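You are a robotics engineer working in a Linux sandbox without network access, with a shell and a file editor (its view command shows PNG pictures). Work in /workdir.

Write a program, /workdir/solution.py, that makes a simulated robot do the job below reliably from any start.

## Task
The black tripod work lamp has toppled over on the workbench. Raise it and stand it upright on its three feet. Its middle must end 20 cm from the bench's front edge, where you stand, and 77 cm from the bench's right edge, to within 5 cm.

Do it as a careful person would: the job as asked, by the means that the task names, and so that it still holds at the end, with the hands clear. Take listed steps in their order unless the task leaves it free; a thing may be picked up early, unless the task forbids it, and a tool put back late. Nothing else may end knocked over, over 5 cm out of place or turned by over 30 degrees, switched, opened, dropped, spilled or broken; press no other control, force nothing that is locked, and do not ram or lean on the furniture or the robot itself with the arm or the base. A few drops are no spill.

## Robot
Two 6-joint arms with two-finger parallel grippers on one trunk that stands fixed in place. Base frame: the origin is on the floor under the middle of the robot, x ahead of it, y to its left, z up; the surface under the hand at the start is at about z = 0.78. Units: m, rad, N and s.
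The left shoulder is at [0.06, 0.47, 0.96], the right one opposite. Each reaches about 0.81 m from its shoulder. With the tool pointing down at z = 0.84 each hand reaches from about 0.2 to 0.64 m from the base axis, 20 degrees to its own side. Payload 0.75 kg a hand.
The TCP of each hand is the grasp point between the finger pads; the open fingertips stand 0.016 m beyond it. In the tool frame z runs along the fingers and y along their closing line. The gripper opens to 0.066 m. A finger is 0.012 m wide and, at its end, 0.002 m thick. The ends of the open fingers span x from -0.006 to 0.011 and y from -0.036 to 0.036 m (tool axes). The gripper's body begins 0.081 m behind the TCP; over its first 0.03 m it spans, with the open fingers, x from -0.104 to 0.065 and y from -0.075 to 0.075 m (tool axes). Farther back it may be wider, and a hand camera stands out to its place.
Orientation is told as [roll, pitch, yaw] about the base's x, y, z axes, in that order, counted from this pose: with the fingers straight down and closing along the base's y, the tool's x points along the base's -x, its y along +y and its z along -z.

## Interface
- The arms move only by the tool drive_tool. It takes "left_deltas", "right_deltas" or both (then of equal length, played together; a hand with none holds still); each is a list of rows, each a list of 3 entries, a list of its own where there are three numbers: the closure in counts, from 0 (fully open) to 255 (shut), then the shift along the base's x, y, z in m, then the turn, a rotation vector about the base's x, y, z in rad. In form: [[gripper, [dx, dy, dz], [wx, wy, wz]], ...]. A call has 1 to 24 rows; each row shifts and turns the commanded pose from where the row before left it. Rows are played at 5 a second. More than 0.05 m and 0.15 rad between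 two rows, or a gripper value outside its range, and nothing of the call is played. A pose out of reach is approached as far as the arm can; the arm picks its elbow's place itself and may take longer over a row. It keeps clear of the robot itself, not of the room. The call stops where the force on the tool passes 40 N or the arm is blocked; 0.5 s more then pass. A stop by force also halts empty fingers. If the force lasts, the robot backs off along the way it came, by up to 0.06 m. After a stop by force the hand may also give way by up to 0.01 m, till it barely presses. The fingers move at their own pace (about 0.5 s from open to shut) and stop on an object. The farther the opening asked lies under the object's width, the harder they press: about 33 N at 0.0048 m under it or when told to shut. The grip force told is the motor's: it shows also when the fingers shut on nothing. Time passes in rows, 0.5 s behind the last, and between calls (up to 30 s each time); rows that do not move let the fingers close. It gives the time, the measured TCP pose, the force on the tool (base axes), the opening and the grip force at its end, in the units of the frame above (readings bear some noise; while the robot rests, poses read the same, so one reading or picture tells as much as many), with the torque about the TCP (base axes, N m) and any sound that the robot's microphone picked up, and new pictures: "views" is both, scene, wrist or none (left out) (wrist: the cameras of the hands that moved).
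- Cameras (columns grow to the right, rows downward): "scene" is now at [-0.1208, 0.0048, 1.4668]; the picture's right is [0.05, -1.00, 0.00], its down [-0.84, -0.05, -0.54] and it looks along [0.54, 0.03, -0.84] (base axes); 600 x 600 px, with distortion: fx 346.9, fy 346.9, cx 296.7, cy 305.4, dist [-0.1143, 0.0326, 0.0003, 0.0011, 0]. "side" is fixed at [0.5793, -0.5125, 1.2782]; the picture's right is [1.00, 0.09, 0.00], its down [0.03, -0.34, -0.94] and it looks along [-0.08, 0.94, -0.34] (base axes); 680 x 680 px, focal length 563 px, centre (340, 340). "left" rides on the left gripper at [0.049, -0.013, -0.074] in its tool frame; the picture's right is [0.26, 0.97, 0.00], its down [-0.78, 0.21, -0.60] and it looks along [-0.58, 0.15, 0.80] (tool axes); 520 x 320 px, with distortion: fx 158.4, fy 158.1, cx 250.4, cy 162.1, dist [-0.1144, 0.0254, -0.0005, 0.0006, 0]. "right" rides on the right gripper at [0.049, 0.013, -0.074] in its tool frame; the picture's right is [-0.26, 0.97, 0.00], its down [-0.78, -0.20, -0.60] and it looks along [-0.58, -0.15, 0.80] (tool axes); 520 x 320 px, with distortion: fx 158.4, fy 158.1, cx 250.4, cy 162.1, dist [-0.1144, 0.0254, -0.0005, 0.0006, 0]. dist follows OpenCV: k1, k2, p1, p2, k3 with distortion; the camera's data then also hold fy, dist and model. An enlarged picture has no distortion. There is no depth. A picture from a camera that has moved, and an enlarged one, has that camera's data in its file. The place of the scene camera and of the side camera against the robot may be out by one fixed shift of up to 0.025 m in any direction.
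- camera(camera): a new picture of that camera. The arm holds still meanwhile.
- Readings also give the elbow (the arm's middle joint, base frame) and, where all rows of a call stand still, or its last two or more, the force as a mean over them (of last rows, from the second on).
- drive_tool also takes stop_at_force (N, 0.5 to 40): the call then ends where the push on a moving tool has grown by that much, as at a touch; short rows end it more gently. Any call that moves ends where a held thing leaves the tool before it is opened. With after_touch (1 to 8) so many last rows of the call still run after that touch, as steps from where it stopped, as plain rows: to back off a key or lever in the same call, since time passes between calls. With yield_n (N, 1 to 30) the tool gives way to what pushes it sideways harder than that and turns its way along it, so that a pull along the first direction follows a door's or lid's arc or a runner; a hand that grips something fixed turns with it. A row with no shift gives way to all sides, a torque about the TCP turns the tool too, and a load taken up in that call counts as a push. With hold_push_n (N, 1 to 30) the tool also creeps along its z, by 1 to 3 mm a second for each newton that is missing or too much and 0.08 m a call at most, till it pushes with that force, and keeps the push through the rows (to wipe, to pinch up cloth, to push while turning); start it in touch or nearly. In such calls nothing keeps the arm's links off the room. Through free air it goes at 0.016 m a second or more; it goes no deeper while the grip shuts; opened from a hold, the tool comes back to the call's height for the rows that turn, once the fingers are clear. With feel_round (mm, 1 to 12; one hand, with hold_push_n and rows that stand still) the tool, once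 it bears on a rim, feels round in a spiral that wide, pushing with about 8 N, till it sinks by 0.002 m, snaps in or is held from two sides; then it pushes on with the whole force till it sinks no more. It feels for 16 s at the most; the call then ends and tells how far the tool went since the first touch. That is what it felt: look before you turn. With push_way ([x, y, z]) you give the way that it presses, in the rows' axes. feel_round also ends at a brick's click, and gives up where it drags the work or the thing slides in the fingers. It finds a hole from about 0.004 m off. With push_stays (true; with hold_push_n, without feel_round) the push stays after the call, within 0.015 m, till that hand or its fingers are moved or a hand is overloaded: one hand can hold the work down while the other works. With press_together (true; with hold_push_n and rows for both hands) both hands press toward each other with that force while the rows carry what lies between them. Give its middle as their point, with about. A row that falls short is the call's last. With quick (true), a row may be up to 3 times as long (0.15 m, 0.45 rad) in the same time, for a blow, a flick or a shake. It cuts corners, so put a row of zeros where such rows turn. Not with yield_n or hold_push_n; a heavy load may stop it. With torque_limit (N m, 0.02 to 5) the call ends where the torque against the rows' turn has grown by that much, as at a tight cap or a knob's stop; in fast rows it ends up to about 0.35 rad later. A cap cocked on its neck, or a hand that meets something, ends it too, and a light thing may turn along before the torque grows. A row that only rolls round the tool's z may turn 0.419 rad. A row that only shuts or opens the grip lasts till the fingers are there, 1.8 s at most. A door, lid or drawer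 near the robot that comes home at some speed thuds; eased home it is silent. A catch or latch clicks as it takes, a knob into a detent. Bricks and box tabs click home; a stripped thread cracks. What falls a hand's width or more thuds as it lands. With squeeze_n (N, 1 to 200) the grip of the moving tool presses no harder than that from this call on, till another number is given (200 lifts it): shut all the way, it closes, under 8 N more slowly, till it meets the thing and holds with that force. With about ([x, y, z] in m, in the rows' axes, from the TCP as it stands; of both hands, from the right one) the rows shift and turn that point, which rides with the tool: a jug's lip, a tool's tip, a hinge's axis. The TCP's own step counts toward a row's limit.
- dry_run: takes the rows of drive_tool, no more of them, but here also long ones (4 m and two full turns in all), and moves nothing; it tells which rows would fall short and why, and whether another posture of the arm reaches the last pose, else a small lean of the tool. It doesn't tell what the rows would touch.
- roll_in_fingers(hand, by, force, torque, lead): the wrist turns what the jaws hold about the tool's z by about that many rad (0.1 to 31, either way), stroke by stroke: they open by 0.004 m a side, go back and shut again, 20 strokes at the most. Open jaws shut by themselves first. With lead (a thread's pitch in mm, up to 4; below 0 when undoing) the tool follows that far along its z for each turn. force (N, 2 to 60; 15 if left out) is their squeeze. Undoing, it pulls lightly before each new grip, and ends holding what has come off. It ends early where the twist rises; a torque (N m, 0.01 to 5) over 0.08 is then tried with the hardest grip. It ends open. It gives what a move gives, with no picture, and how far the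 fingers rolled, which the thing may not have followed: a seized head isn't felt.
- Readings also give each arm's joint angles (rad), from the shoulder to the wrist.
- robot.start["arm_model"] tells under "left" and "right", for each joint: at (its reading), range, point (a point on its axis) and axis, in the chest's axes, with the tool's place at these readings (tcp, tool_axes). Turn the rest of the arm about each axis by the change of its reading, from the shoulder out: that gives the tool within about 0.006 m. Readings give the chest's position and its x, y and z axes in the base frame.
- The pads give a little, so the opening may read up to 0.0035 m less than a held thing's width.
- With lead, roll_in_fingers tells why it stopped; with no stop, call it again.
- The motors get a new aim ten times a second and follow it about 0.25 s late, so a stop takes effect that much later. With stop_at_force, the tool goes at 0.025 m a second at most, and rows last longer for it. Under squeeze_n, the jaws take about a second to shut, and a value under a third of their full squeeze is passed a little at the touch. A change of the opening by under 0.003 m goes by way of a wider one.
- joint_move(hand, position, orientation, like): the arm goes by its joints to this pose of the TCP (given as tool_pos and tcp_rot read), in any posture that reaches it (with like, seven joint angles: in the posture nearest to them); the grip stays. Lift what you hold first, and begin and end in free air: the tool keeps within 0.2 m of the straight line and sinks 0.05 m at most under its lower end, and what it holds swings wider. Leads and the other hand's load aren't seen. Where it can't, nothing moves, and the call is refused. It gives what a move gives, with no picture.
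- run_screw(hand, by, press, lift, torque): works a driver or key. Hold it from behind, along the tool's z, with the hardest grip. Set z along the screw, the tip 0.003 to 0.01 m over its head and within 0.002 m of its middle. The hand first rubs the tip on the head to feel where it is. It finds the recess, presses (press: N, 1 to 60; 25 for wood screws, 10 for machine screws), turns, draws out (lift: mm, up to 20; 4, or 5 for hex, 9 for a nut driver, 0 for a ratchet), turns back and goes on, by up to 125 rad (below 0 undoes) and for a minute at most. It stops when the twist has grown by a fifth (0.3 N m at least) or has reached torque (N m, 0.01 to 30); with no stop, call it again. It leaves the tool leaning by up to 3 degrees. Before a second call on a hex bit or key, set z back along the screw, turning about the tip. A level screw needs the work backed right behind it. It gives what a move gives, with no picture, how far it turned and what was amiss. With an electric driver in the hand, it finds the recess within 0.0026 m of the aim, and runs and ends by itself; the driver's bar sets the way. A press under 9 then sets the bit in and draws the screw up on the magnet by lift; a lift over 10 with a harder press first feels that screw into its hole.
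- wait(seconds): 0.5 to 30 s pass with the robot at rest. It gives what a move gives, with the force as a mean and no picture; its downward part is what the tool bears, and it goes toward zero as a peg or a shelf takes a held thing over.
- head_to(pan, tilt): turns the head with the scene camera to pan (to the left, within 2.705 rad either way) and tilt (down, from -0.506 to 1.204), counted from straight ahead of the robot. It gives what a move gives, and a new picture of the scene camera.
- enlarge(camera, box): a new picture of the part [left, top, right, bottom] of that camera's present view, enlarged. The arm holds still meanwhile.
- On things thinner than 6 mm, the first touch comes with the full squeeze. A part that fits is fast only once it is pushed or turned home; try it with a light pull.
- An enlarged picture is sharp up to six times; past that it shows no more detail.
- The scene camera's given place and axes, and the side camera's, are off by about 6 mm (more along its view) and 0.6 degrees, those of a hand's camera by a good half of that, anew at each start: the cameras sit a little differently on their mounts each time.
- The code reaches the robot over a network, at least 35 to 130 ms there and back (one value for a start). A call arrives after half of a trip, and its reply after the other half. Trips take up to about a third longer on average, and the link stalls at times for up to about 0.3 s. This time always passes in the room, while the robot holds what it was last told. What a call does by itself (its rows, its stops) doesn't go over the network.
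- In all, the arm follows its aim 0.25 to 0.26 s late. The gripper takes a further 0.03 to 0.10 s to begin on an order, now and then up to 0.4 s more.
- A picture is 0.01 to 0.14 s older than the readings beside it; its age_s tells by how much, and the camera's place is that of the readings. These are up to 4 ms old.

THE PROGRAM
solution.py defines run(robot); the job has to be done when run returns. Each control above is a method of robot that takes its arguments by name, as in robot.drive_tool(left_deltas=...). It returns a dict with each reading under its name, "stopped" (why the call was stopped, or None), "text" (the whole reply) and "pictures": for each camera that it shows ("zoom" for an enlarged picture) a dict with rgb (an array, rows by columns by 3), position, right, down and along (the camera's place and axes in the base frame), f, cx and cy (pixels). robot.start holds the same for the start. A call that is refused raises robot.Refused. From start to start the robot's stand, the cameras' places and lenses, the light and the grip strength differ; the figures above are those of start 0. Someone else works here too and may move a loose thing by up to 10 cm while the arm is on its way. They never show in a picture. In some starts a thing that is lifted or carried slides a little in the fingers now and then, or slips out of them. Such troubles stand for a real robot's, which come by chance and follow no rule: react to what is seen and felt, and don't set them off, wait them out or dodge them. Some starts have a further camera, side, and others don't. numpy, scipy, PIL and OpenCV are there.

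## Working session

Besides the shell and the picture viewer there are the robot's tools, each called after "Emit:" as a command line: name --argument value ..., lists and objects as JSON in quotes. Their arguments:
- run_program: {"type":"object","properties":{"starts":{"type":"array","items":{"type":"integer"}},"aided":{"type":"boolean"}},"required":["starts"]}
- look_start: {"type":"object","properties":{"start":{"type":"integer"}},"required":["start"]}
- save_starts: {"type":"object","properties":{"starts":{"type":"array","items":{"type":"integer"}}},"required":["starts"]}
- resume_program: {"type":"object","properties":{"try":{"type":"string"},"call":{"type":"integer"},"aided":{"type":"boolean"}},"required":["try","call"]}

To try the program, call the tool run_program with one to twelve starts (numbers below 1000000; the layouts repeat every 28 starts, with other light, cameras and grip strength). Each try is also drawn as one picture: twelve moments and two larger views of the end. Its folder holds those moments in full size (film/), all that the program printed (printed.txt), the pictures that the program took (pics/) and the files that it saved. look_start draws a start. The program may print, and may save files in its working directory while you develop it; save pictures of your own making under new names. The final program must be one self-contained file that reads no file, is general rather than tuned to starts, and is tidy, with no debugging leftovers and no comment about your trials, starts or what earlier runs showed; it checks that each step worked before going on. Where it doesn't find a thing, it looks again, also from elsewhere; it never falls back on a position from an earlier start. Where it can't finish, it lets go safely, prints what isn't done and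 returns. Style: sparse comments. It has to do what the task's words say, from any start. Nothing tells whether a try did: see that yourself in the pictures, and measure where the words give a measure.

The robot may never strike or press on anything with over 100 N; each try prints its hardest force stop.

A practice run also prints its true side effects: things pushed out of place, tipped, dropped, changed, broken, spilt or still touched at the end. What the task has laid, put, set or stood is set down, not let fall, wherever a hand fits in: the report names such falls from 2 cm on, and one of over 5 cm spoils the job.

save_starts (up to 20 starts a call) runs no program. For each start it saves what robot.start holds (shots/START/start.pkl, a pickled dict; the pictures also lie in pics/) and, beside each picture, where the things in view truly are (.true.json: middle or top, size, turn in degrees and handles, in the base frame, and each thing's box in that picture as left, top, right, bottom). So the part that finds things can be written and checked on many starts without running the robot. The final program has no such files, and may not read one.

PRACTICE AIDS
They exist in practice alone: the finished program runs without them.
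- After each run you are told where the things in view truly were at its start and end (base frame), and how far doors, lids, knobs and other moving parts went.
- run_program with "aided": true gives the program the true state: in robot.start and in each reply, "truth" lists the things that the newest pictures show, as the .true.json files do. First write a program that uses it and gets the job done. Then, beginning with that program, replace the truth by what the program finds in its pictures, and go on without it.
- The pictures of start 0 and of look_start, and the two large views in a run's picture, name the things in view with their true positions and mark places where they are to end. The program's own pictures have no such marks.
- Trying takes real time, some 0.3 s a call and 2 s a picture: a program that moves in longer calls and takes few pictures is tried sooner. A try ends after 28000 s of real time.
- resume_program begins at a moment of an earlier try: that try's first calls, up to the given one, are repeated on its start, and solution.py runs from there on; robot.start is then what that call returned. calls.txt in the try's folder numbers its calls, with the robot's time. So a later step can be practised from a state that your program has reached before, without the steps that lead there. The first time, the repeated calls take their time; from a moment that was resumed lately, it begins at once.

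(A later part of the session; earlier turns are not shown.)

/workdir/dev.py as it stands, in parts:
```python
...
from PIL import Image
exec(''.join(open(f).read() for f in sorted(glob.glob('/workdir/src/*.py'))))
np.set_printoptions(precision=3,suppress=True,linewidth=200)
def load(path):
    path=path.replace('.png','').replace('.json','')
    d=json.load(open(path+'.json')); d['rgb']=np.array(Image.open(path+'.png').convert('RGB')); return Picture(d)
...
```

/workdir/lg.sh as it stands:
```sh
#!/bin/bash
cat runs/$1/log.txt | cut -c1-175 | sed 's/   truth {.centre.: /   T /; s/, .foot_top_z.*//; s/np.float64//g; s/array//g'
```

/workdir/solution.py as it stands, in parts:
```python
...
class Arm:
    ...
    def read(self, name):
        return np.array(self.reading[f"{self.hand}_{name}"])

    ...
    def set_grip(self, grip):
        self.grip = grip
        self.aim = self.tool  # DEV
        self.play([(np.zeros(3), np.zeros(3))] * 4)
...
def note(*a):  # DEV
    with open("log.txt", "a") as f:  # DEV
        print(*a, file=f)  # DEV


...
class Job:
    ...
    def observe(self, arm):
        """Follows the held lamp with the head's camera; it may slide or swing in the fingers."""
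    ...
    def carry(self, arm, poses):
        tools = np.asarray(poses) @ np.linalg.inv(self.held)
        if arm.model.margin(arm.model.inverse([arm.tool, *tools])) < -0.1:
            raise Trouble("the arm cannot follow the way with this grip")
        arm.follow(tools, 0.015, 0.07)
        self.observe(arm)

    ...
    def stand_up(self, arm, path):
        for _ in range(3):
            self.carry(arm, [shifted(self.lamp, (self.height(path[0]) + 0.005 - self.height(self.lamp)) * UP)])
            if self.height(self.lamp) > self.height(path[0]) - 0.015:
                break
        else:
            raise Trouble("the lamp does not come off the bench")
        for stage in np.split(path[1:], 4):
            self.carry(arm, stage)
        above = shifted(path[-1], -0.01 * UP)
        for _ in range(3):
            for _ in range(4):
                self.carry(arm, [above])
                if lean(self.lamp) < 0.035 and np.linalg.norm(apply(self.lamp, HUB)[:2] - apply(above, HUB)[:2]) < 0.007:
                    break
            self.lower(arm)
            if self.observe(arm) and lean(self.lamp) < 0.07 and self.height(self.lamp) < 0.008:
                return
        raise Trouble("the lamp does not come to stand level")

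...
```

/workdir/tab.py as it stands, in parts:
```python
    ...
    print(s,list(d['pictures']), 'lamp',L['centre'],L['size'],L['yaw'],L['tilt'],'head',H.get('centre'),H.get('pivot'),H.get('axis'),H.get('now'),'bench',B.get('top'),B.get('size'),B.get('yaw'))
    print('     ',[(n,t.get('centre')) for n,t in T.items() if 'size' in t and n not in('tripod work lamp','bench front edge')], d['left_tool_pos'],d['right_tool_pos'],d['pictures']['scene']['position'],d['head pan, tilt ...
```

Emit:
run_program --starts '[14,15,16,17,18,19,20,21,22,23]' --aided true

```text
start 14: the program ran to its end; ended at 92 s after 47 calls; force stops 0; side effects: none; picture: runs/013_start14/film.png
truly, at the start (base frame, m): tripod work lamp middle [0.575, 0.194, 0.856], turned 1.0 degrees; bench front edge top [0.38, 0.2, 0.78], turned -90.0 degrees; box of nitrile gloves middle [0.38, -0.28, 0.813], turned -90.0 degrees; brown cordless drill middle [0.636, -0.186, 0.916], turned 25.0 degrees; drill clutch ring middle [0.702, -0.156, 0.978], turned to 60.0 degrees (shut 0.0, open 120.0)
truly, at the end (base frame, m): tripod work lamp middle [0.436, 0.112, 0.943], turned 155.0 degrees; bench front edge top [0.38, 0.2, 0.78], turned -90.0 degrees; yellow lamp switch middle [0.461, 0.136, 1.182], turned to -12.0 degrees (shut -12.0, open 12.0); work lamp head middle [0.461, 0.136, 1.145], turned to 0.6 degrees (shut 0.0, open 50.0); box of nitrile gloves middle [0.38, -0.28, 0.813], turned -90.0 degrees
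truly, parts that move: drill clutch ring turns from 0 (shut) to 120 (open) degrees: 60 at the start, 60 to 60 on the way, 60 at the end; work lamp head turns from 0 (shut) to 50 (open) degrees: -0 at the start, -0 to 0.6 on the way, 0.6 at the end; worn bristle barrel turns from 0 (shut) to 360 (open) degrees: -0 at the start, -0 to -0 on the way, -0 at the end; white height cam turns from 0 (shut) to 180 (open) degrees: 0 at the start, 0 to 0 on the way, 0 at the end; east vacuum wheel turns from 0 (shut) to 360 (open) degrees: 0 at the start, 0 to 0 on the way, 0 at the end; drill chuck turns from 0 (shut) to 360 (open) degrees: 0 at the start, 0 to 0 on the way, 0 at the end; yellow direction slider slides from -5 (shut) to 5 (open) mm: 0 at the start, 0 to 0 on the way, 0 at the end; drill trigger slides from 0 (shut) to 8 (open) mm: -0 at the start, -0 to -0 on the way, -0 at the end
Done: the lamp stands 0.6 cm from its place.

start 15: the program ran to its end; ended at 93 s after 48 calls; force stops 0; side effects: none; picture: runs/013_start15/film.png
truly, at the start (base frame, m): tripod work lamp middle [0.575, 0.244, 0.856], turned 1.0 degrees; bench front edge top [0.38, 0.25, 0.78], turned -90.0 degrees; work lamp head middle [0.601, 0.446, 0.83], turned to -0.0 degrees (shut 0.0, open 50.0); box of nitrile gloves middle [0.38, -0.23, 0.813], turned -90.0 degrees; brown cordless drill middle [0.636, -0.136, 0.916], turned 25.0 degrees; yellow direction slider middle [0.659, -0.126, 0.951], slid to 0.0 (shut -0.005, open 0.005); new belt middle [0.575, 0.65, 0.786]; drill trigger middle [0.673, -0.119, 0.934], slid to -0.0 (shut 0.0, open 0.008); drill clutch ring middle [0.702, -0.106, 0.978], turned to 60.0 degrees (shut 0.0, open 120.0)
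truly, at the end (base frame, m): tripod work lamp middle [0.434, 0.172, 0.943], turned 146.0 degrees; bench front edge top [0.38, 0.25, 0.78], turned -90.0 degrees; work lamp head middle [0.462, 0.191, 1.145], turned to 0.3 degrees (shut 0.0, open 50.0); yellow lamp switch middle [0.462, 0.192, 1.182], turned to -12.0 degrees (shut -12.0, open 12.0)
truly, parts that move: work lamp head turns from 0 (shut) to 50 (open) degrees: -0 at the start, -0 to 0.3 on the way, 0.3 at the end; yellow direction slider slides from -5 (shut) to 5 (open) mm: 0 at the start, 0 to 0 on the way, 0 at the end; drill trigger slides from 0 (shut) to 8 (open) mm: -0 at the start, -0 to -0 on the way, -0 at the end; drill clutch ring turns from 0 (shut) to 120 (open) degrees: 60 at the start, 60 to 60 on the way, 60 at the end; worn bristle barrel turns from 0 (shut) to 360 (open) degrees: -0 at the start, -0 to -0 on the way, -0 at the end; white height cam turns from 0 (shut) to 180 (open) degrees: 0 at the start, 0 to 0 on the way, 0 at the end; east vacuum wheel turns from 0 (shut) to 360 (open) degrees: 0 at the start, 0 to 0 on the way, 0 at the end; drill chuck turns from 0 (shut) to 360 (open) degrees: 0 at the start, 0 to 0 on the way, 0 at the end
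Done: the lamp stands 0.8 cm from its place.

start 16: the program ran to its end; ended at 98 s after 48 calls; force stops 0; side effects: none; picture: runs/013_start16/film.png
truly, at the start (base frame, m): tripod work lamp middle [0.525, 0.194, 0.856], turned 1.0 degrees; bench front edge top [0.33, 0.2, 0.78], turned -90.0 degrees; box of nitrile gloves middle [0.33, -0.28, 0.813], turned -90.0 degrees; work lamp head middle [0.552, 0.396, 0.83], turned to -0.0 degrees (shut 0.0, open 50.0); brown cordless drill middle [0.586, -0.186, 0.916], turned 25.0 degrees; yellow direction slider middle [0.609, -0.176, 0.951], slid to 0.0 (shut -0.005, open 0.005); drill trigger middle [0.623, -0.17, 0.934], slid to -0.0 (shut 0.0, open 0.008); yellow lamp switch middle [0.562, 0.432, 0.825], turned to -12.0 degrees (shut -12.0, open 12.0); drill clutch ring middle [0.652, -0.156, 0.978], turned to 60.0 degrees (shut 0.0, open 120.0); drill chuck middle [0.681, -0.142, 0.978], turned to 0.0 degrees (shut 0.0, open 360.0); brown-band battery middle [0.605, -0.178, 0.811], turned 25.0 degrees
truly, at the end (base frame, m): tripod work lamp middle [0.391, 0.111, 0.943], turned -135.0 degrees; bench front edge top [0.33, 0.2, 0.78], turned -90.0 degrees; yellow lamp switch middle [0.376, 0.142, 1.182], turned to -12.0 degrees (shut -12.0, open 12.0); work lamp head middle [0.377, 0.142, 1.145], turned to 0.3 degrees (shut 0.0, open 50.0); box of nitrile gloves middle [0.33, -0.28, 0.813], turned -90.0 degrees; new belt middle [0.525, 0.6, 0.786]
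truly, parts that move: work lamp head turns from 0 (shut) to 50 (open) degrees: -0 at the start, -0 to 0.3 on the way, 0.3 at the end; yellow direction slider slides from -5 (shut) to 5 (open) mm: 0 at the start, 0 to 0 on the way, 0 at the end; drill trigger slides from 0 (shut) to 8 (open) mm: -0 at the start, -0 to -0 on the way, -0 at the end; yellow lamp switch turns from -12 (shut) to 12 (open) degrees: -12 at the start, -12 to -12 on the way, -12 at the end; drill clutch ring turns from 0 (shut) to 120 (open) degrees: 60 at the start, 60 to 60 on the way, 60 at the end; drill chuck turns from 0 (shut) to 360 (open) degrees: 0 at the start, 0 to 0 on the way, 0 at the end; worn bristle barrel turns from 0 (shut) to 360 (open) degrees: -0 at the start, -0 to -0 on the way, -0 at the end; white height cam turns from 0 (shut) to 180 (open) degrees: 0 at the start, 0 to 0 on the way, 0 at the end
Done: the lamp stands 0.3 cm from its place.

start 17: the program ran to its end; ended at 93 s after 48 calls; force stops 0; side effects: none; picture: runs/013_start17/film.png
truly, at the start (base frame, m): tripod work lamp middle [0.575, 0.194, 0.856], turned 1.0 degrees; bench front edge top [0.38, 0.2, 0.78], turned -90.0 degrees; work lamp head middle [0.601, 0.396, 0.83], turned to -0.0 degrees (shut 0.0, open 50.0); box of nitrile gloves middle [0.38, -0.28, 0.813], turned -90.0 degrees; yellow lamp switch middle [0.612, 0.432, 0.825], turned to -12.0 degrees (shut -12.0, open 12.0); brown cordless drill middle [0.636, -0.186, 0.916], turned 25.0 degrees; yellow direction slider middle [0.659, -0.176, 0.951], slid to 0.0 (shut -0.005, open 0.005); new belt middle [0.575, 0.6, 0.786]; drill trigger middle [0.673, -0.169, 0.934], slid to -0.0 (shut 0.0, open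 0.008); drill clutch ring middle [0.702, -0.156, 0.978], turned to 60.0 degrees (shut 0.0, open 120.0)
truly, at the end (base frame, m): tripod work lamp middle [0.436, 0.117, 0.943], turned 147.0 degrees; bench front edge top [0.38, 0.2, 0.78], turned -90.0 degrees; yellow lamp switch middle [0.464, 0.138, 1.182], turned to -12.0 degrees (shut -12.0, open 12.0); work lamp head middle [0.463, 0.137, 1.145], turned to 0.3 degrees (shut 0.0, open 50.0); box of nitrile gloves middle [0.38, -0.28, 0.813], turned -90.0 degrees
truly, parts that move: work lamp head turns from 0 (shut) to 50 (open) degrees: -0 at the start, -0 to 0.3 on the way, 0.3 at the end; yellow lamp switch turns from -12 (shut) to 12 (open) degrees: -12 at the start, -12 to -12 on the way, -12 at the end; yellow direction slider slides from -5 (shut) to 5 (open) mm: 0 at the start, 0 to 0 on the way, 0 at the end; drill trigger slides from 0 (shut) to 8 (open) mm: -0 at the start, -0 to -0 on the way, -0 at the end; drill clutch ring turns from 0 (shut) to 120 (open) degrees: 60 at the start, 60 to 60 on the way, 60 at the end; worn bristle barrel turns from 0 (shut) to 360 (open) degrees: -0 at the start, -0 to -0 on the way, -0 at the end; white height cam turns from 0 (shut) to 180 (open) degrees: 0 at the start, 0 to 0 on the way, 0 at the end; east vacuum wheel turns from 0 (shut) to 360 (open) degrees: 0 at the start, 0 to 0 on the way, 0 at the end
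Done: the lamp stands 0.5 cm from its place.

start 18: the program ran to its end; ended at 95 s after 48 calls; force stops 0; side effects: none; picture: runs/013_start18/film.png
truly, at the start (base frame, m): tripod work lamp middle [0.575, 0.244, 0.856], turned 1.0 degrees; bench front edge top [0.38, 0.25, 0.78], turned -90.0 degrees; box of nitrile gloves middle [0.38, -0.23, 0.813], turned -90.0 degrees; brown cordless drill middle [0.636, -0.136, 0.916], turned 25.0 degrees; yellow direction slider middle [0.659, -0.126, 0.951], slid to 0.0 (shut -0.005, open 0.005); drill trigger middle [0.673, -0.119, 0.934], slid to -0.0 (shut 0.0, open 0.008); drill clutch ring middle [0.702, -0.106, 0.978], turned to 60.0 degrees (shut 0.0, open 120.0)
truly, at the end (base frame, m): tripod work lamp middle [0.432, 0.159, 0.943], turned 144.0 degrees; bench front edge top [0.38, 0.25, 0.78], turned -90.0 degrees; yellow lamp switch middle [0.461, 0.179, 1.182], turned to -12.0 degrees (shut -12.0, open 12.0); work lamp head middle [0.46, 0.179, 1.145], turned to 0.4 degrees (shut 0.0, open 50.0)
truly, parts that move: yellow direction slider slides from -5 (shut) to 5 (open) mm: 0 at the start, 0 to 0 on the way, 0 at the end; drill trigger slides from 0 (shut) to 8 (open) mm: -0 at the start, -0 to -0 on the way, -0 at the end; drill clutch ring turns from 0 (shut) to 120 (open) degrees: 60 at the start, 60 to 60 on the way, 60 at the end; work lamp head turns from 0 (shut) to 50 (open) degrees: -0 at the start, -0 to 0.4 on the way, 0.4 at the end; worn bristle barrel turns from 0 (shut) to 360 (open) degrees: -0 at the start, -0 to -0 on the way, -0 at the end; white height cam turns from 0 (shut) to 180 (open) degrees: 0 at the start, 0 to 0 on the way, 0 at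 the end; east vacuum wheel turns from 0 (shut) to 360 (open) degrees: 0 at the start, 0 to 0 on the way, 0 at the end; drill chuck turns from 0 (shut) to 360 (open) degrees: 0 at the start, 0 to 0 on the way, 0 at the end
Done: the lamp stands 0.4 cm from its place.

start 19: the program ran to its end; ended at 147 s after 74 calls; force stops 0; side effects: none; picture: runs/013_start19/film.png
truly, at the start (base frame, m): tripod work lamp middle [0.525, 0.194, 0.856], turned 1.0 degrees; bench front edge top [0.33, 0.2, 0.78], turned -90.0 degrees; box of nitrile gloves middle [0.33, -0.28, 0.813], turned -90.0 degrees; brown cordless drill middle [0.586, -0.186, 0.916], turned 25.0 degrees; yellow direction slider middle [0.609, -0.176, 0.951], slid to 0.0 (shut -0.005, open 0.005); drill trigger middle [0.623, -0.169, 0.934], slid to -0.0 (shut 0.0, open 0.008); drill clutch ring middle [0.652, -0.156, 0.978], turned to 60.0 degrees (shut 0.0, open 120.0); drill chuck middle [0.681, -0.142, 0.978], turned to 0.0 degrees (shut 0.0, open 360.0); brown-band battery middle [0.605, -0.177, 0.811], turned 25.0 degrees; work lamp head middle [0.551, 0.396, 0.83], turned to -0.0 degrees (shut 0.0, open 50.0)
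truly, at the end (base frame, m): tripod work lamp middle [0.378, 0.117, 0.943], turned 142.0 degrees; bench front edge top [0.33, 0.2, 0.78], turned -90.0 degrees; yellow lamp switch middle [0.408, 0.135, 1.182], turned to -12.0 degrees (shut -12.0, open 12.0); work lamp head middle [0.407, 0.135, 1.145], turned to 0.0 degrees (shut 0.0, open 50.0); box of nitrile gloves middle [0.33, -0.28, 0.813], turned -90.0 degrees; new belt middle [0.525, 0.6, 0.786]
truly, parts that move: yellow direction slider slides from -5 (shut) to 5 (open) mm: 0 at the start, 0 to 0 on the way, 0 at the end; drill trigger slides from 0 (shut) to 8 (open) mm: -0 at the start, -0 to -0 on the way, -0 at the end; drill clutch ring turns from 0 (shut) to 120 (open) degrees: 60 at the start, 60 to 60 on the way, 60 at the end; drill chuck turns from 0 (shut) to 360 (open) degrees: 0 at the start, 0 to 0 on the way, 0 at the end; work lamp head turns from 0 (shut) to 50 (open) degrees: -0 at the start, -0 to 0.3 on the way, 0 at the end; worn bristle barrel turns from 0 (shut) to 360 (open) degrees: -0 at the start, -0 to -0 on the way, -0 at the end; white height cam turns from 0 (shut) to 180 (open) degrees: 0 at the start, 0 to 0 on the way, 0 at the end; east vacuum wheel turns from 0 (shut) to 360 (open) degrees: 0 at the start, 0 to 0 on the way, 0 at the end
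Trying again: stopped in row 12 (left hand): the held thing left the tool; the commanded pose is now the measured one.
Done: the lamp stands 0.7 cm from its place.

start 20: the program ran to its end; ended at 92 s after 49 calls; force stops 0; side effects: none; picture: runs/013_start20/film.png
truly, at the start (base frame, m): tripod work lamp middle [0.575, 0.194, 0.856], turned 1.0 degrees; bench front edge top [0.38, 0.2, 0.78], turned -90.0 degrees; box of nitrile gloves middle [0.38, -0.28, 0.813], turned -90.0 degrees; work lamp head middle [0.601, 0.396, 0.83], turned to -0.0 degrees (shut 0.0, open 50.0); brown cordless drill middle [0.636, -0.186, 0.916], turned 25.0 degrees; yellow direction slider middle [0.659, -0.176, 0.951], slid to 0.0 (shut -0.005, open 0.005); yellow lamp switch middle [0.612, 0.432, 0.825], turned to -12.0 degrees (shut -12.0, open 12.0); drill trigger middle [0.673, -0.169, 0.934], slid to -0.0 (shut 0.0, open 0.008); drill clutch ring middle [0.702, -0.156, 0.978], turned to 60.0 degrees (shut 0.0, open 120.0)
truly, at the end (base frame, m): tripod work lamp middle [0.432, 0.107, 0.943], turned 155.0 degrees; bench front edge top [0.38, 0.2, 0.78], turned -90.0 degrees; yellow lamp switch middle [0.458, 0.132, 1.182], turned to -12.0 degrees (shut -12.0, open 12.0); work lamp head middle [0.457, 0.131, 1.145], turned to 1.1 degrees (shut 0.0, open 50.0); box of nitrile gloves middle [0.38, -0.28, 0.813], turned -90.0 degrees
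truly, parts that move: work lamp head turns from 0 (shut) to 50 (open) degrees: -0 at the start, -0 to 1.1 on the way, 1.1 at the end; yellow direction slider slides from -5 (shut) to 5 (open) mm: 0 at the start, 0 to 0 on the way, 0 at the end; yellow lamp switch turns from -12 (shut) to 12 (open) degrees: -12 at the start, -12 to -12 on the way, -12 at the end; drill trigger slides from 0 (shut) to 8 (open) mm: -0 at the start, -0 to -0 on the way, -0 at the end; drill clutch ring turns from 0 (shut) to 120 (open) degrees: 60 at the start, 60 to 60 on the way, 60 at the end; worn bristle barrel turns from 0 (shut) to 360 (open) degrees: -0 at the start, -0 to -0 on the way, -0 at the end; white height cam turns from 0 (shut) to 180 (open) degrees: 0 at the start, 0 to 0 on the way, 0 at the end; east vacuum wheel turns from 0 (shut) to 360 (open) degrees: 0 at the start, 0 to 0 on the way, 0 at the end
Done: the lamp stands 0.3 cm from its place.

start 21: the program ran to its end; ended at 91 s after 48 calls; force stops 0; side effects: none; picture: runs/013_start21/film.png
truly, at the start (base frame, m): tripod work lamp middle [0.525, 0.194, 0.856], turned 1.0 degrees; bench front edge top [0.33, 0.2, 0.78], turned -90.0 degrees; box of nitrile gloves middle [0.33, -0.28, 0.813], turned -90.0 degrees; brown cordless drill middle [0.586, -0.186, 0.916], turned 25.0 degrees; drill clutch ring middle [0.652, -0.156, 0.978], turned to 60.0 degrees (shut 0.0, open 120.0); drill chuck middle [0.681, -0.142, 0.978], turned to 0.0 degrees (shut 0.0, open 360.0); work lamp head middle [0.551, 0.396, 0.83], turned to -0.0 degrees (shut 0.0, open 50.0); brown-band battery middle [0.605, -0.177, 0.811], turned 25.0 degrees
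truly, at the end (base frame, m): tripod work lamp middle [0.373, 0.121, 0.943], turned 135.0 degrees; bench front edge top [0.33, 0.2, 0.78], turned -90.0 degrees; yellow lamp switch middle [0.405, 0.136, 1.182], turned to -12.0 degrees (shut -12.0, open 12.0); work lamp head middle [0.405, 0.135, 1.145], turned to 0.4 degrees (shut 0.0, open 50.0); box of nitrile gloves middle [0.33, -0.28, 0.813], turned -90.0 degrees; new belt middle [0.525, 0.6, 0.786]
truly, parts that move: drill clutch ring turns from 0 (shut) to 120 (open) degrees: 60 at the start, 60 to 60 on the way, 60 at the end; drill chuck turns from 0 (shut) to 360 (open) degrees: 0 at the start, 0 to 0 on the way, 0 at the end; work lamp head turns from 0 (shut) to 50 (open) degrees: -0 at the start, -0 to 0.4 on the way, 0.4 at the end; worn bristle barrel turns from 0 (shut) to 360 (open) degrees: -0 at the start, -0 to -0 on the way, -0 at the end; white height cam turns from 0 (shut) to 180 (open) degrees: 0 at the start, 0 to 0 on the way, 0 at the end; east vacuum wheel turns from 0 (shut) to 360 (open) degrees: 0 at the start, 0 to 0 on the way, 0 at the end; yellow lamp switch turns from -12 (shut) to 12 (open) degrees: -12 at the start, -12 to -12 on the way, -12 at the end; yellow direction slider slides from -5 (shut) to 5 (open) mm: 0 at the start, 0 to 0 on the way, 0 at the end
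Done: the lamp stands 0.5 cm from its place.

start 22: the program ran to its end; ended at 94 s after 48 calls; force stops 0; side effects: none; picture: runs/013_start22/film.png
truly, at the start (base frame, m): tripod work lamp middle [0.575, 0.194, 0.856], turned 1.0 degrees; bench front edge top [0.38, 0.2, 0.78], turned -90.0 degrees; box of nitrile gloves middle [0.38, -0.28, 0.813], turned -90.0 degrees; brown cordless drill middle [0.636, -0.186, 0.916], turned 25.0 degrees; yellow direction slider middle [0.659, -0.176, 0.951], slid to 0.0 (shut -0.005, open 0.005); drill trigger middle [0.673, -0.169, 0.934], slid to -0.0 (shut 0.0, open 0.008); drill clutch ring middle [0.702, -0.156, 0.978], turned to 60.0 degrees (shut 0.0, open 120.0)
truly, at the end (base frame, m): tripod work lamp middle [0.432, 0.11, 0.943], turned 144.0 degrees; bench front edge top [0.38, 0.2, 0.78], turned -90.0 degrees; yellow lamp switch middle [0.46, 0.13, 1.182], turned to -12.0 degrees (shut -12.0, open 12.0); work lamp head middle [0.46, 0.13, 1.145], turned to 0.3 degrees (shut 0.0, open 50.0); box of nitrile gloves middle [0.38, -0.28, 0.813], turned -90.0 degrees
truly, parts that move: yellow direction slider slides from -5 (shut) to 5 (open) mm: 0 at the start, 0 to 0 on the way, 0 at the end; drill trigger slides from 0 (shut) to 8 (open) mm: -0 at the start, -0 to -0 on the way, -0 at the end; drill clutch ring turns from 0 (shut) to 120 (open) degrees: 60 at the start, 60 to 60 on the way, 60 at the end; work lamp head turns from 0 (shut) to 50 (open) degrees: -0 at the start, -0 to 0.3 on the way, 0.3 at the end; yellow lamp switch turns from -12 (shut) to 12 (open) degrees: -12 at the start, -12 to -12 on the way, -12 at the end; worn bristle barrel turns from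 0 (shut) to 360 (open) degrees: -0 at the start, -0 to -0 on the way, -0 at the end; white height cam turns from 0 (shut) to 180 (open) degrees: 0 at the start, 0 to 0 on the way, 0 at the end; east vacuum wheel turns from 0 (shut) to 360 (open) degrees: 0 at the start, 0 to 0 on the way, 0 at the end
Done: the lamp stands 0.4 cm from its place.

start 23: the program ran to its end; ended at 92 s after 47 calls; force stops 0; side effects: none; picture: runs/013_start23/film.png
truly, at the start (base frame, m): tripod work lamp middle [0.575, 0.194, 0.856], turned 1.0 degrees; bench front edge top [0.38, 0.2, 0.78], turned -90.0 degrees; box of nitrile gloves middle [0.38, -0.28, 0.813], turned -90.0 degrees; brown cordless drill middle [0.636, -0.186, 0.916], turned 25.0 degrees; yellow direction slider middle [0.659, -0.176, 0.951], slid to 0.0 (shut -0.005, open 0.005); drill trigger middle [0.673, -0.169, 0.934], slid to -0.0 (shut 0.0, open 0.008); drill clutch ring middle [0.702, -0.156, 0.978], turned to 60.0 degrees (shut 0.0, open 120.0)
truly, at the end (base frame, m): tripod work lamp middle [0.433, 0.118, 0.943], turned 145.0 degrees; bench front edge top [0.38, 0.2, 0.78], turned -90.0 degrees; yellow lamp switch middle [0.462, 0.137, 1.182], turned to -12.0 degrees (shut -12.0, open 12.0); work lamp head middle [0.461, 0.137, 1.145], turned to 0.4 degrees (shut 0.0, open 50.0); box of nitrile gloves middle [0.38, -0.28, 0.813], turned -90.0 degrees
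truly, parts that move: yellow direction slider slides from -5 (shut) to 5 (open) mm: 0 at the start, 0 to 0 on the way, 0 at the end; drill trigger slides from 0 (shut) to 8 (open) mm: -0 at the start, -0 to -0 on the way, -0 at the end; drill clutch ring turns from 0 (shut) to 120 (open) degrees: 60 at the start, 60 to 60 on the way, 60 at the end; work lamp head turns from 0 (shut) to 50 (open) degrees: -0 at the start, -0 to 0.4 on the way, 0.4 at the end; yellow lamp switch turns from -12 (shut) to 12 (open) degrees: -12 at the start, -12 to -12 on the way, -12 at the end; worn bristle barrel turns from 0 (shut) to 360 (open) degrees: -0 at the start, -0 to -0 on the way, -0 at the end; white height cam turns from 0 (shut) to 180 (open) degrees: 0 at the start, 0 to 0 on the way, 0 at the end; east vacuum wheel turns from 0 (shut) to 360 (open) degrees: 0 at the start, 0 to 0 on the way, 0 at the end
Done: the lamp stands 0.6 cm from its place.
```

```bash
cd /workdir; ./lg.sh 013_start19 | cut -c1-170 | sed -n '28,62p'; echo; ./lg.sh 011_start5 | sed -n '22,32p'; for r in runs/013_*; do echo $r; grep -h "^look" $r/log.txt | sed -n '4,13p' | sed 's/.*\] \([0-9.]*\) hub.* d \(.*\) lean.*/\1 \2/' | tr '\n' '|' | tr -s ' ' | sed 's/\.\( \|\]\)/\1/g'; echo; done
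```

```text
   T [0.528, 0.192, 0.856], 'yaw': 1.0, 'tilt': 98
look [1.  0.8 1.  0.7 0.9 1.  0.5 0.2 0.5] 6.6 hub [0.509 0.233 0.866] d [ 3. -2.  0.] [ 0. -0.  0.] lean 97.7 head 0.0 0 [ 5.1 -1.6 -0.4] low -0.0
 shift [ 0.0061 -0.0065  0.0093]
  t 37.1 l [0.506 0.235 0.874] err [ -5.   1. -30.] [1. 3. 0.] lead [11. -7. 35.] [-3. -4. -0.] F [  3.  -0. -18.] w 0.0422 q [0.5 0.4 1.9 0.1 0.4 1.7] 
   T [0.522, 0.194, 0.867], 'yaw': 1.0, 'tilt': 98
look [1.  1.  1.  0.5 1.  1.  0.4 0.4 0.6] 6.8 hub [0.503 0.234 0.877] d [-1.  0.  1.] [-1. -2.  0.] lean 97.6 head 0.0 0 [ 5.3 -1.4 -0.3] low 0.007
  t 40.1 l [0.507 0.233 0.906] err [ 2. -2. -1.] [ 0. -0. -0.] lead [ 9. -5. 35.] [-3. -4. -0.] F [  1.   1. -17.] w 0.0422 q [0.5 0.3 1.8 0.1 0.5 1.7] 
   T [0.524, 0.193, 0.899], 'yaw': 0.0, 'tilt': 98
look [1.  1.  1.  0.1 0.8 1.  0.4 0.3 0.6] 6.1 hub [0.505 0.233 0.909] d [ 0.  1. -0.] [-0.  0. -0.] lean 97.5 head 0.0 0 [ 5.3 -1.3 -0.4] low 0.039
  t 44.8 l [0.466 0.188 0.922] err [2. 2. 2.] [-2.  2. -0.] lead [ 7. -7. 34.] [-3. -3. -1.] F [  3.  -1. -17.] w 0.0422 q [0.5 0.3 1.8 0.4 0.6 0.9] 
   T [0.454, 0.142, 0.913], 'yaw': -40.0, 'tilt': 94
look [1.  1.  1.  1.  1.  1.  0.7 0.  0. ] 6.7 hub [0.466 0.187 0.925] d [ 2. -3. -0.] [0. 0. 0.] lean 93.9 head 0.0 0 [ 4.6 -1.  -0.3] low 0.044
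  t 49.9 l [0.437 0.152 0.994] err [ 6. -2. 13.] [-2.  1. -0.] lead [ 1. -5. 21.] [-1. -2. -1.] F [-2.  0.  0.] w 0.0002 q [0.6 0.1 1.8 0.4 0.7 0.4] stopped in row 12 (le
"time: 49.9\nleft_tool_pos: [0.431, 0.1587, 0.9844]\nleft_tcp_rot: [-0.543, -0.286, 0.105]\nleft_force: [-1.8, 0.4, 0.4]\nleft_wrist_torque: [0.01, 0.22, - ... ]\nleft jo
TROUBLE stopped in row 12 (left hand): the held thing left the tool; the commanded pose is now the measured one
  t 50.7 l [0.437 0.153 0.993] err [ 0.  0. -0.] [ 0. -0.  0.] lead [-0. -0.  0.] [-0.  0. -0.] F [-2.  2.  0.] w 0.0002 q [0.6 0.1 1.8 0.4 0.7 0.4] 
  t 52.5 l [0.438 0.152 0.994] err [ 0. -1.  0.] [-0. -0. -0.] lead [-1.  0. -0.] [ 0.  0. -0.] F [ 6. -4.  4.] w 0.0661 q [0.6 0.1 1.8 0.4 0.7 0.4] 
  t 55.1 l [0.406 0.202 1.084] err [  2.  -2. -11.] [ 1.  1. -0.] lead [-3.  2. 11.] [-1. -1.  0.] F [-1. -1. -8.] w 0.0661 q [ 0.5 -0.1  1.7  0.3  1.   0.4] 
   T [0.44, 0.119, 0.856], 'yaw': -53.0, 'tilt': 98
look [0.9 0.9 1.  0.  1.  1.  0.9 0.1 0.5] 6.3 hub [0.47  0.156 0.865] d [  5. -30. -60.] [ -2.   4. -22.] lean 98.0 head 0.0 0 [ 4.4 -1.  -0.2] low -0.0
  way 12 0.114 0.12
  t 61.1 l [0.339 0.495 1.178] err [3. 2. 8.] [-2. -0. -0.] lead [-5.  0.  3.] [ 1. -1.  0.] F [ 0. -1. -9.] w 0.0661 q [-0.1 -0.2  1.4  0.   1.9 -0.1] 
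search 6.2 [0.471 0.157 0.864] 98.0
   T [0.44, 0.119, 0.856], 'yaw': -53.0, 'tilt': 98
look [0.9 0.9 1.  0.  1.  1.  0.9 0.1 0.5] 6.3 hub [0.47  0.156 0.865] d [-1. -0.  1.] [-0.  0.  0.] lean 98.0 head 0.0 0 [ 4.4 -1.  -0. ] low -0.0
miss inf
plan ('left', 0) [0.389 0.116] 0.0 [ 0.13 -0.7  -0.7 ] -1.0 [-0.28 -0.96  0.  ] [[0.32, 0.27], [0.31, -0.02], [0.58, 0.12]]
  way 12 0.104 0.12
  t 71.6 l [0.45  0.262 0.977] err [-4.  2.  9.] [ 1. -1.  1.] lead [-2. -2. -7.] [ 0.  1. -0.] F [3. 1. 6.] w 0.0661 q [0.2 0.1 1.9 0.9 1.  0.1] 
   T [0.44, 0.119, 0.856], 'yaw': -53.0, 'tilt': 98
look [0.9 0.9 1.  0.  1.  1.  0.9 0.1 0.5] 6.2 hub [0.47  0.156 0.865] d [ 0.  0. -0.] [ 0. -0. -0.] lean 98.0 head 0.0 0 [ 4.3 -0.9  0.1] low -0.0
 wrist [0.  0.  0.  0.  0.1 1.  1.  0.6 0.5] 3.2 hub [0.467 0.156 0.873] d [-3. -0.  8.] [-1. -3. -1.] lean 95.7 head 0.0 0 [ 4.7 -1.1  0. ] low -0.005
   off [  5.  -3. 152.] [2. 1. 2.]
  t 76.4 l [0.456 0.218 0.932] err [ 0. -1.  0.] [0. 0. 1.] lead [-2. -1. -7.] [-0.  1. -1.] F [3. 1. 6.] w 0.0661 q [ 0.3  0.2  2.   1.1  0.8 -0.1] 
 wrist [0.  0.  0.  0.  0.  0.9 0.8 0.4 0.4] 2.6 hub [0.467 0.159 0.872] d [-0.  3. -1.] [-0.  0. -0.] lean 95.8 head 0.0 0 [ 4.9 -1.4 -0.1] low -0.006

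   T [0.575, 0.194, 0.856], 'yaw': 1.0, 'tilt': 98
look [1.  0.8 0.9 0.5 0.9 1.  0.4 0.2 0.5] 6.2 hub [0.545 0.252 0.854] d [-1.  0.  0.] [0. 0. 0.] lean 98.0 nod 0.0 low -0.0
 shift [-0.0054  0.0205  0.0058]
  t 30.4 l [0.54  0.255 0.856] err [ -7.   1. -35.] [1. 4. 1.] lead [12. -5. 37.] [-2. -4. -1.] F [ -1.   0. -16.] w 0.0405 q [0.4 0.5 1.6 0.1 0.6 1.5] 
   T [0.568, 0.194, 0.86], 'yaw': 1.0, 'tilt': 98
look [1.  0.8 1.  0.5 0.9 1.  0.4 0.2 0.6] 6.4 hub [0.537 0.252 0.859] d [-1. -1.  0.] [-1. -1.  0.] lean 98.3 nod 0.0 low -0.0
  t 32.8 l [0.541 0.254 0.893] err [ 2. -0. -3.] [ 1.  0. -1.] lead [10. -5. 39.] [-3. -4. -0.] F [ -2.   1. -16.] w 0.0405 q [0.4 0.5 1.6 0.1 0.7 1.5] 
   T [0.568, 0.192, 0.897], 'yaw': 0.0, 'tilt': 98
look [1.  1.  1.  0.  1.  1.  0.4 0.1 0.6] 6.1 hub [0.539 0.251 0.896] d [-0. -1. -0.] [-0.  0. -0.] lean 98.0 nod 0.0 low 0.036
  t 36.9 l [0.518 0.21  0.922] err [10.  5. 13.] [-4.  1.  4.] lead [ -0. -10.  26.] [-0. -3. -5.] F [ 7. -4.  3.] w 0.0004 q [0.5 0.4 1.6 0.3 0.7 0.9] stopped in row 12 (left
time: 36.9
runs/013_start14
6.3 [-0 1 0] [-1 -1 -0]|5.6 [-0 0 -0] [0 0 0]|6.1 [ 0 -0 -0] [-1 0 -1]|5.4 [-1 2 -1] [-1 0 -0]|5.6 [-2 -1 -2] [-2 0 -1]|5.4 [0 4 3] [-3 -1 -0]|4.9 [ 0 -1 0] [0 0 0]|4.6 [-0 0 2] [ 2 0 -0]|5.0 [-0 0 -0] [ 0 0 -0]|5.0 [-0 -0 -0] [0 0 0]|
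runs/013_start15
6.2 [ 0 -0 -0] [-1 -2 -0]|5.5 [-0 -0 -0] [0 0 0]|5.7 [ 7 5 -5] [-1 0 -0]|6.0 [-2 1 -2] [ 0 1 -0]|5.9 [-1 2 -3] [-0 0 -0]|6.1 [-1 4 -3] [ 0 0 -1]|6.0 [-0 -0 0] [ 0 -0 0]|6.0 [-0 3 -5] [ 3 0 -0]|6.5 [-0 0 0] [-0 -0 0]|6.4 [ 0 0 -0] [0 0 0]|
runs/013_start16
6.2 [-1 -0 1] [-1 -1 0]|5.5 [-0 -1 -0] [-0 0 -0]|6.2 [ 1 -10 6] [-1 -1 -4]|5.4 [3 1 3] [ 0 -0 -0]|5.0 [3 4 0] [0 0 0]|4.3 [ 5 5 -3] [0 0 1]|4.4 [ 0 -0 -1] [0 0 0]|3.6 [ 1 1 -0] [1 1 0]|6.2 [-1 -0 2] [0 0 0]|6.2 [ 0 0 -1] [-0 -0 0]|
runs/013_start17
6.2 [-0 -1 0] [-1 -1 -0]|6.0 [ 0 -1 -0] [-0 0 -0]|6.5 [ 4 -0 1] [-0 -1 0]|5.7 [ 2 -0 1] [-0 -0 0]|5.6 [ 7 4 -2] [-0 -1 1]|5.7 [ 7 4 -4] [ 0 -2 3]|5.6 [-0 -0 -0] [ 0 -0 0]|5.5 [-0 1 -0] [ 3 0 -0]|5.9 [ 0 0 -0] [0 0 0]|5.9 [-0 -0 0] [-0 -0 -0]|
runs/013_start18
6.0 [-1 0 1] [-1 -3 0]|5.4 [-0 1 -1] [0 0 0]|5.8 [ 2 -2 0] [-0 -0 -0]|5.9 [ 2 -1 2] [ 0 -0 0]|6.1 [ 4 -2 1] [-0 0 0]|5.7 [-0 -4 2] [ 0 -0 0]|6.1 [ 0 0 -1] [ 0 -0 0]|6.1 [-0 -1 1] [ 3 1 -0]|6.2 [ 0 0 -0] [-0 0 -0]|6.4 [-0 -0 0] [-0 0 -0]|
runs/013_start19
6.8 [-1 0 1] [-1 -2 0]|6.1 [ 0 1 -0] [-0 0 -0]|6.7 [ 2 -3 -0] [0 0 0]|6.3 [ 5 -30 -60] [ -2 4 -22]|6.3 [-1 -0 1] [-0 0 0]|6.2 [ 0 0 -0] [ 0 -0 -0]|5.6 [ 1 -3 1] [ 0 0 -0]|5.9 [-1 1 0] [-1 -2 1]|5.8 [ 0 -0 0] [ 0 -0 0]|6.3 [-1 -3 1] [ 0 0 -0]|
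runs/013_start20
6.1 [ 0 -0 1] [-1 -2 -0]|5.4 [ 10 1 -20] [-1 16 0]|5.2 [ 0 -0 1] [-0 0 -0]|5.7 [-1 3 -2] [ 0 -0 0]|5.7 [-2 2 -2] [ 0 -0 0]|6.2 [-3 5 -5] [ 0 -0 0]|5.4 [-5 4 -6] [ 1 -0 -0]|5.2 [-1 -0 0] [-0 -0 -0]|5.0 [-0 0 -0] [ 3 -0 0]|5.1 [ 0 -0 -0] [0 0 0]|
runs/013_start21
6.7 [1 1 0] [-1 -2 -0]|6.0 [0 0 0] [ 0 -0 0]|6.5 [ 0 0 -3] [ 0 2 -0]|5.7 [-6 -1 -2] [-1 0 -0]|6.3 [-3 -2 -3] [ 1 2 -2]|6.4 [-5 -0 -1] [ 0 2 -3]|6.4 [-1 0 1] [-0 -0 -0]|6.6 [-1 1 1] [ 4 0 -0]|6.9 [-0 0 -0] [-0 -0 -0]|7.1 [ 1 0 -0] [-0 0 -0]|
runs/013_start22
6.1 [-1 -1 1] [-1 -2 -0]|5.5 [-0 0 -0] [-0 -0 -0]|6.0 [ 1 -1 0] [-0 -0 -0]|5.9 [-1 1 0] [-0 -1 0]|6.4 [2 1 1] [-1 -1 1]|5.7 [2 1 3] [-1 -2 1]|5.5 [ 0 0 -0] [0 0 0]|5.8 [0 0 0] [ 3 0 -0]|6.1 [ 0 0 -0] [ 0 0 -0]|6.2 [-1 -0 1] [-0 0 -0]|
runs/013_start23
6.4 [0 0 0] [-1 -2 0]|6.0 [ 1 2 -3] [ 0 -0 0]|6.2 [ 2 -0 -2] [ 1 1 -0]|6.2 [-1 -1 -0] [1 0 0]|6.3 [-2 -0 -2] [ 1 1 -1]|5.9 [-3 0 -4] [ 1 1 -2]|6.0 [-0 0 -0] [ 0 -0 -0]|6.1 [-1 0 0] [ 3 0 -0]|6.1 [-0 0 -0] [-0 0 -0]|6.2 [-0 -0 1] [-0 0 -0]|
```

```bash
cd /workdir && cat > mkdrop.py <<'E'
import glob,pickle,sys
s=''.join(open(f).read() for f in sorted(glob.glob('/workdir/src/*.py')))
table={}
for a in sys.argv[1:]:
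    n,k=a.split(':')
    st=pickle.load(open(f'/workdir/shots/{n}/start.pkl','rb'))
    table[tuple(round(v,2) for v in st['left_tool_pos'])+tuple(round(v,2) for v in st['right_tool_pos'])]=int(k)
a='''        for stage in np.split(path[1:], 4):
            self.carry(arm, stage)
'''
assert a in s
s=s.replace(a,f'''        if not hasattr(self, "dropped"):
            self.dropped = True
            table = {table!r}
            key = np.r_[self.robot.start["left_tool_pos"], self.robot.start["right_tool_pos"]]
            k = table[min(table, key=lambda t: np.abs(np.array(t) - key).sum())]
            for stage in np.array_split(path[1:k + 1], 3):
                self.carry(arm, stage)
            note("TEST DROP", k)
            arm.set_grip(0)
            arm.set_grip(255)
            self.observe(arm)
            path = np.concatenate([path[k:], [path[-1]] * k])
'''+a)
open('/workdir/solution.py','w').write(s)
print(table)
E
python mkdrop.py 24:10 25:11 26:12 27:13 28:14 29:15
```

```text
{(0.32, 0.27, 1.11, 0.29, -0.03, 1.05): 10, (0.33, 0.26, 1.11, 0.29, -0.0, 1.05): 11, (0.33, 0.3, 1.12, 0.29, -0.01, 1.05): 12, (0.28, 0.21, 1.14, 0.29, -0.03, 1.05): 13, (0.28, 0.31, 1.17, 0.29, -0.03, 1.05): 14, (0.42, 0.37, 1.08, 0.29, -0.0, 1.05): 15}
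```

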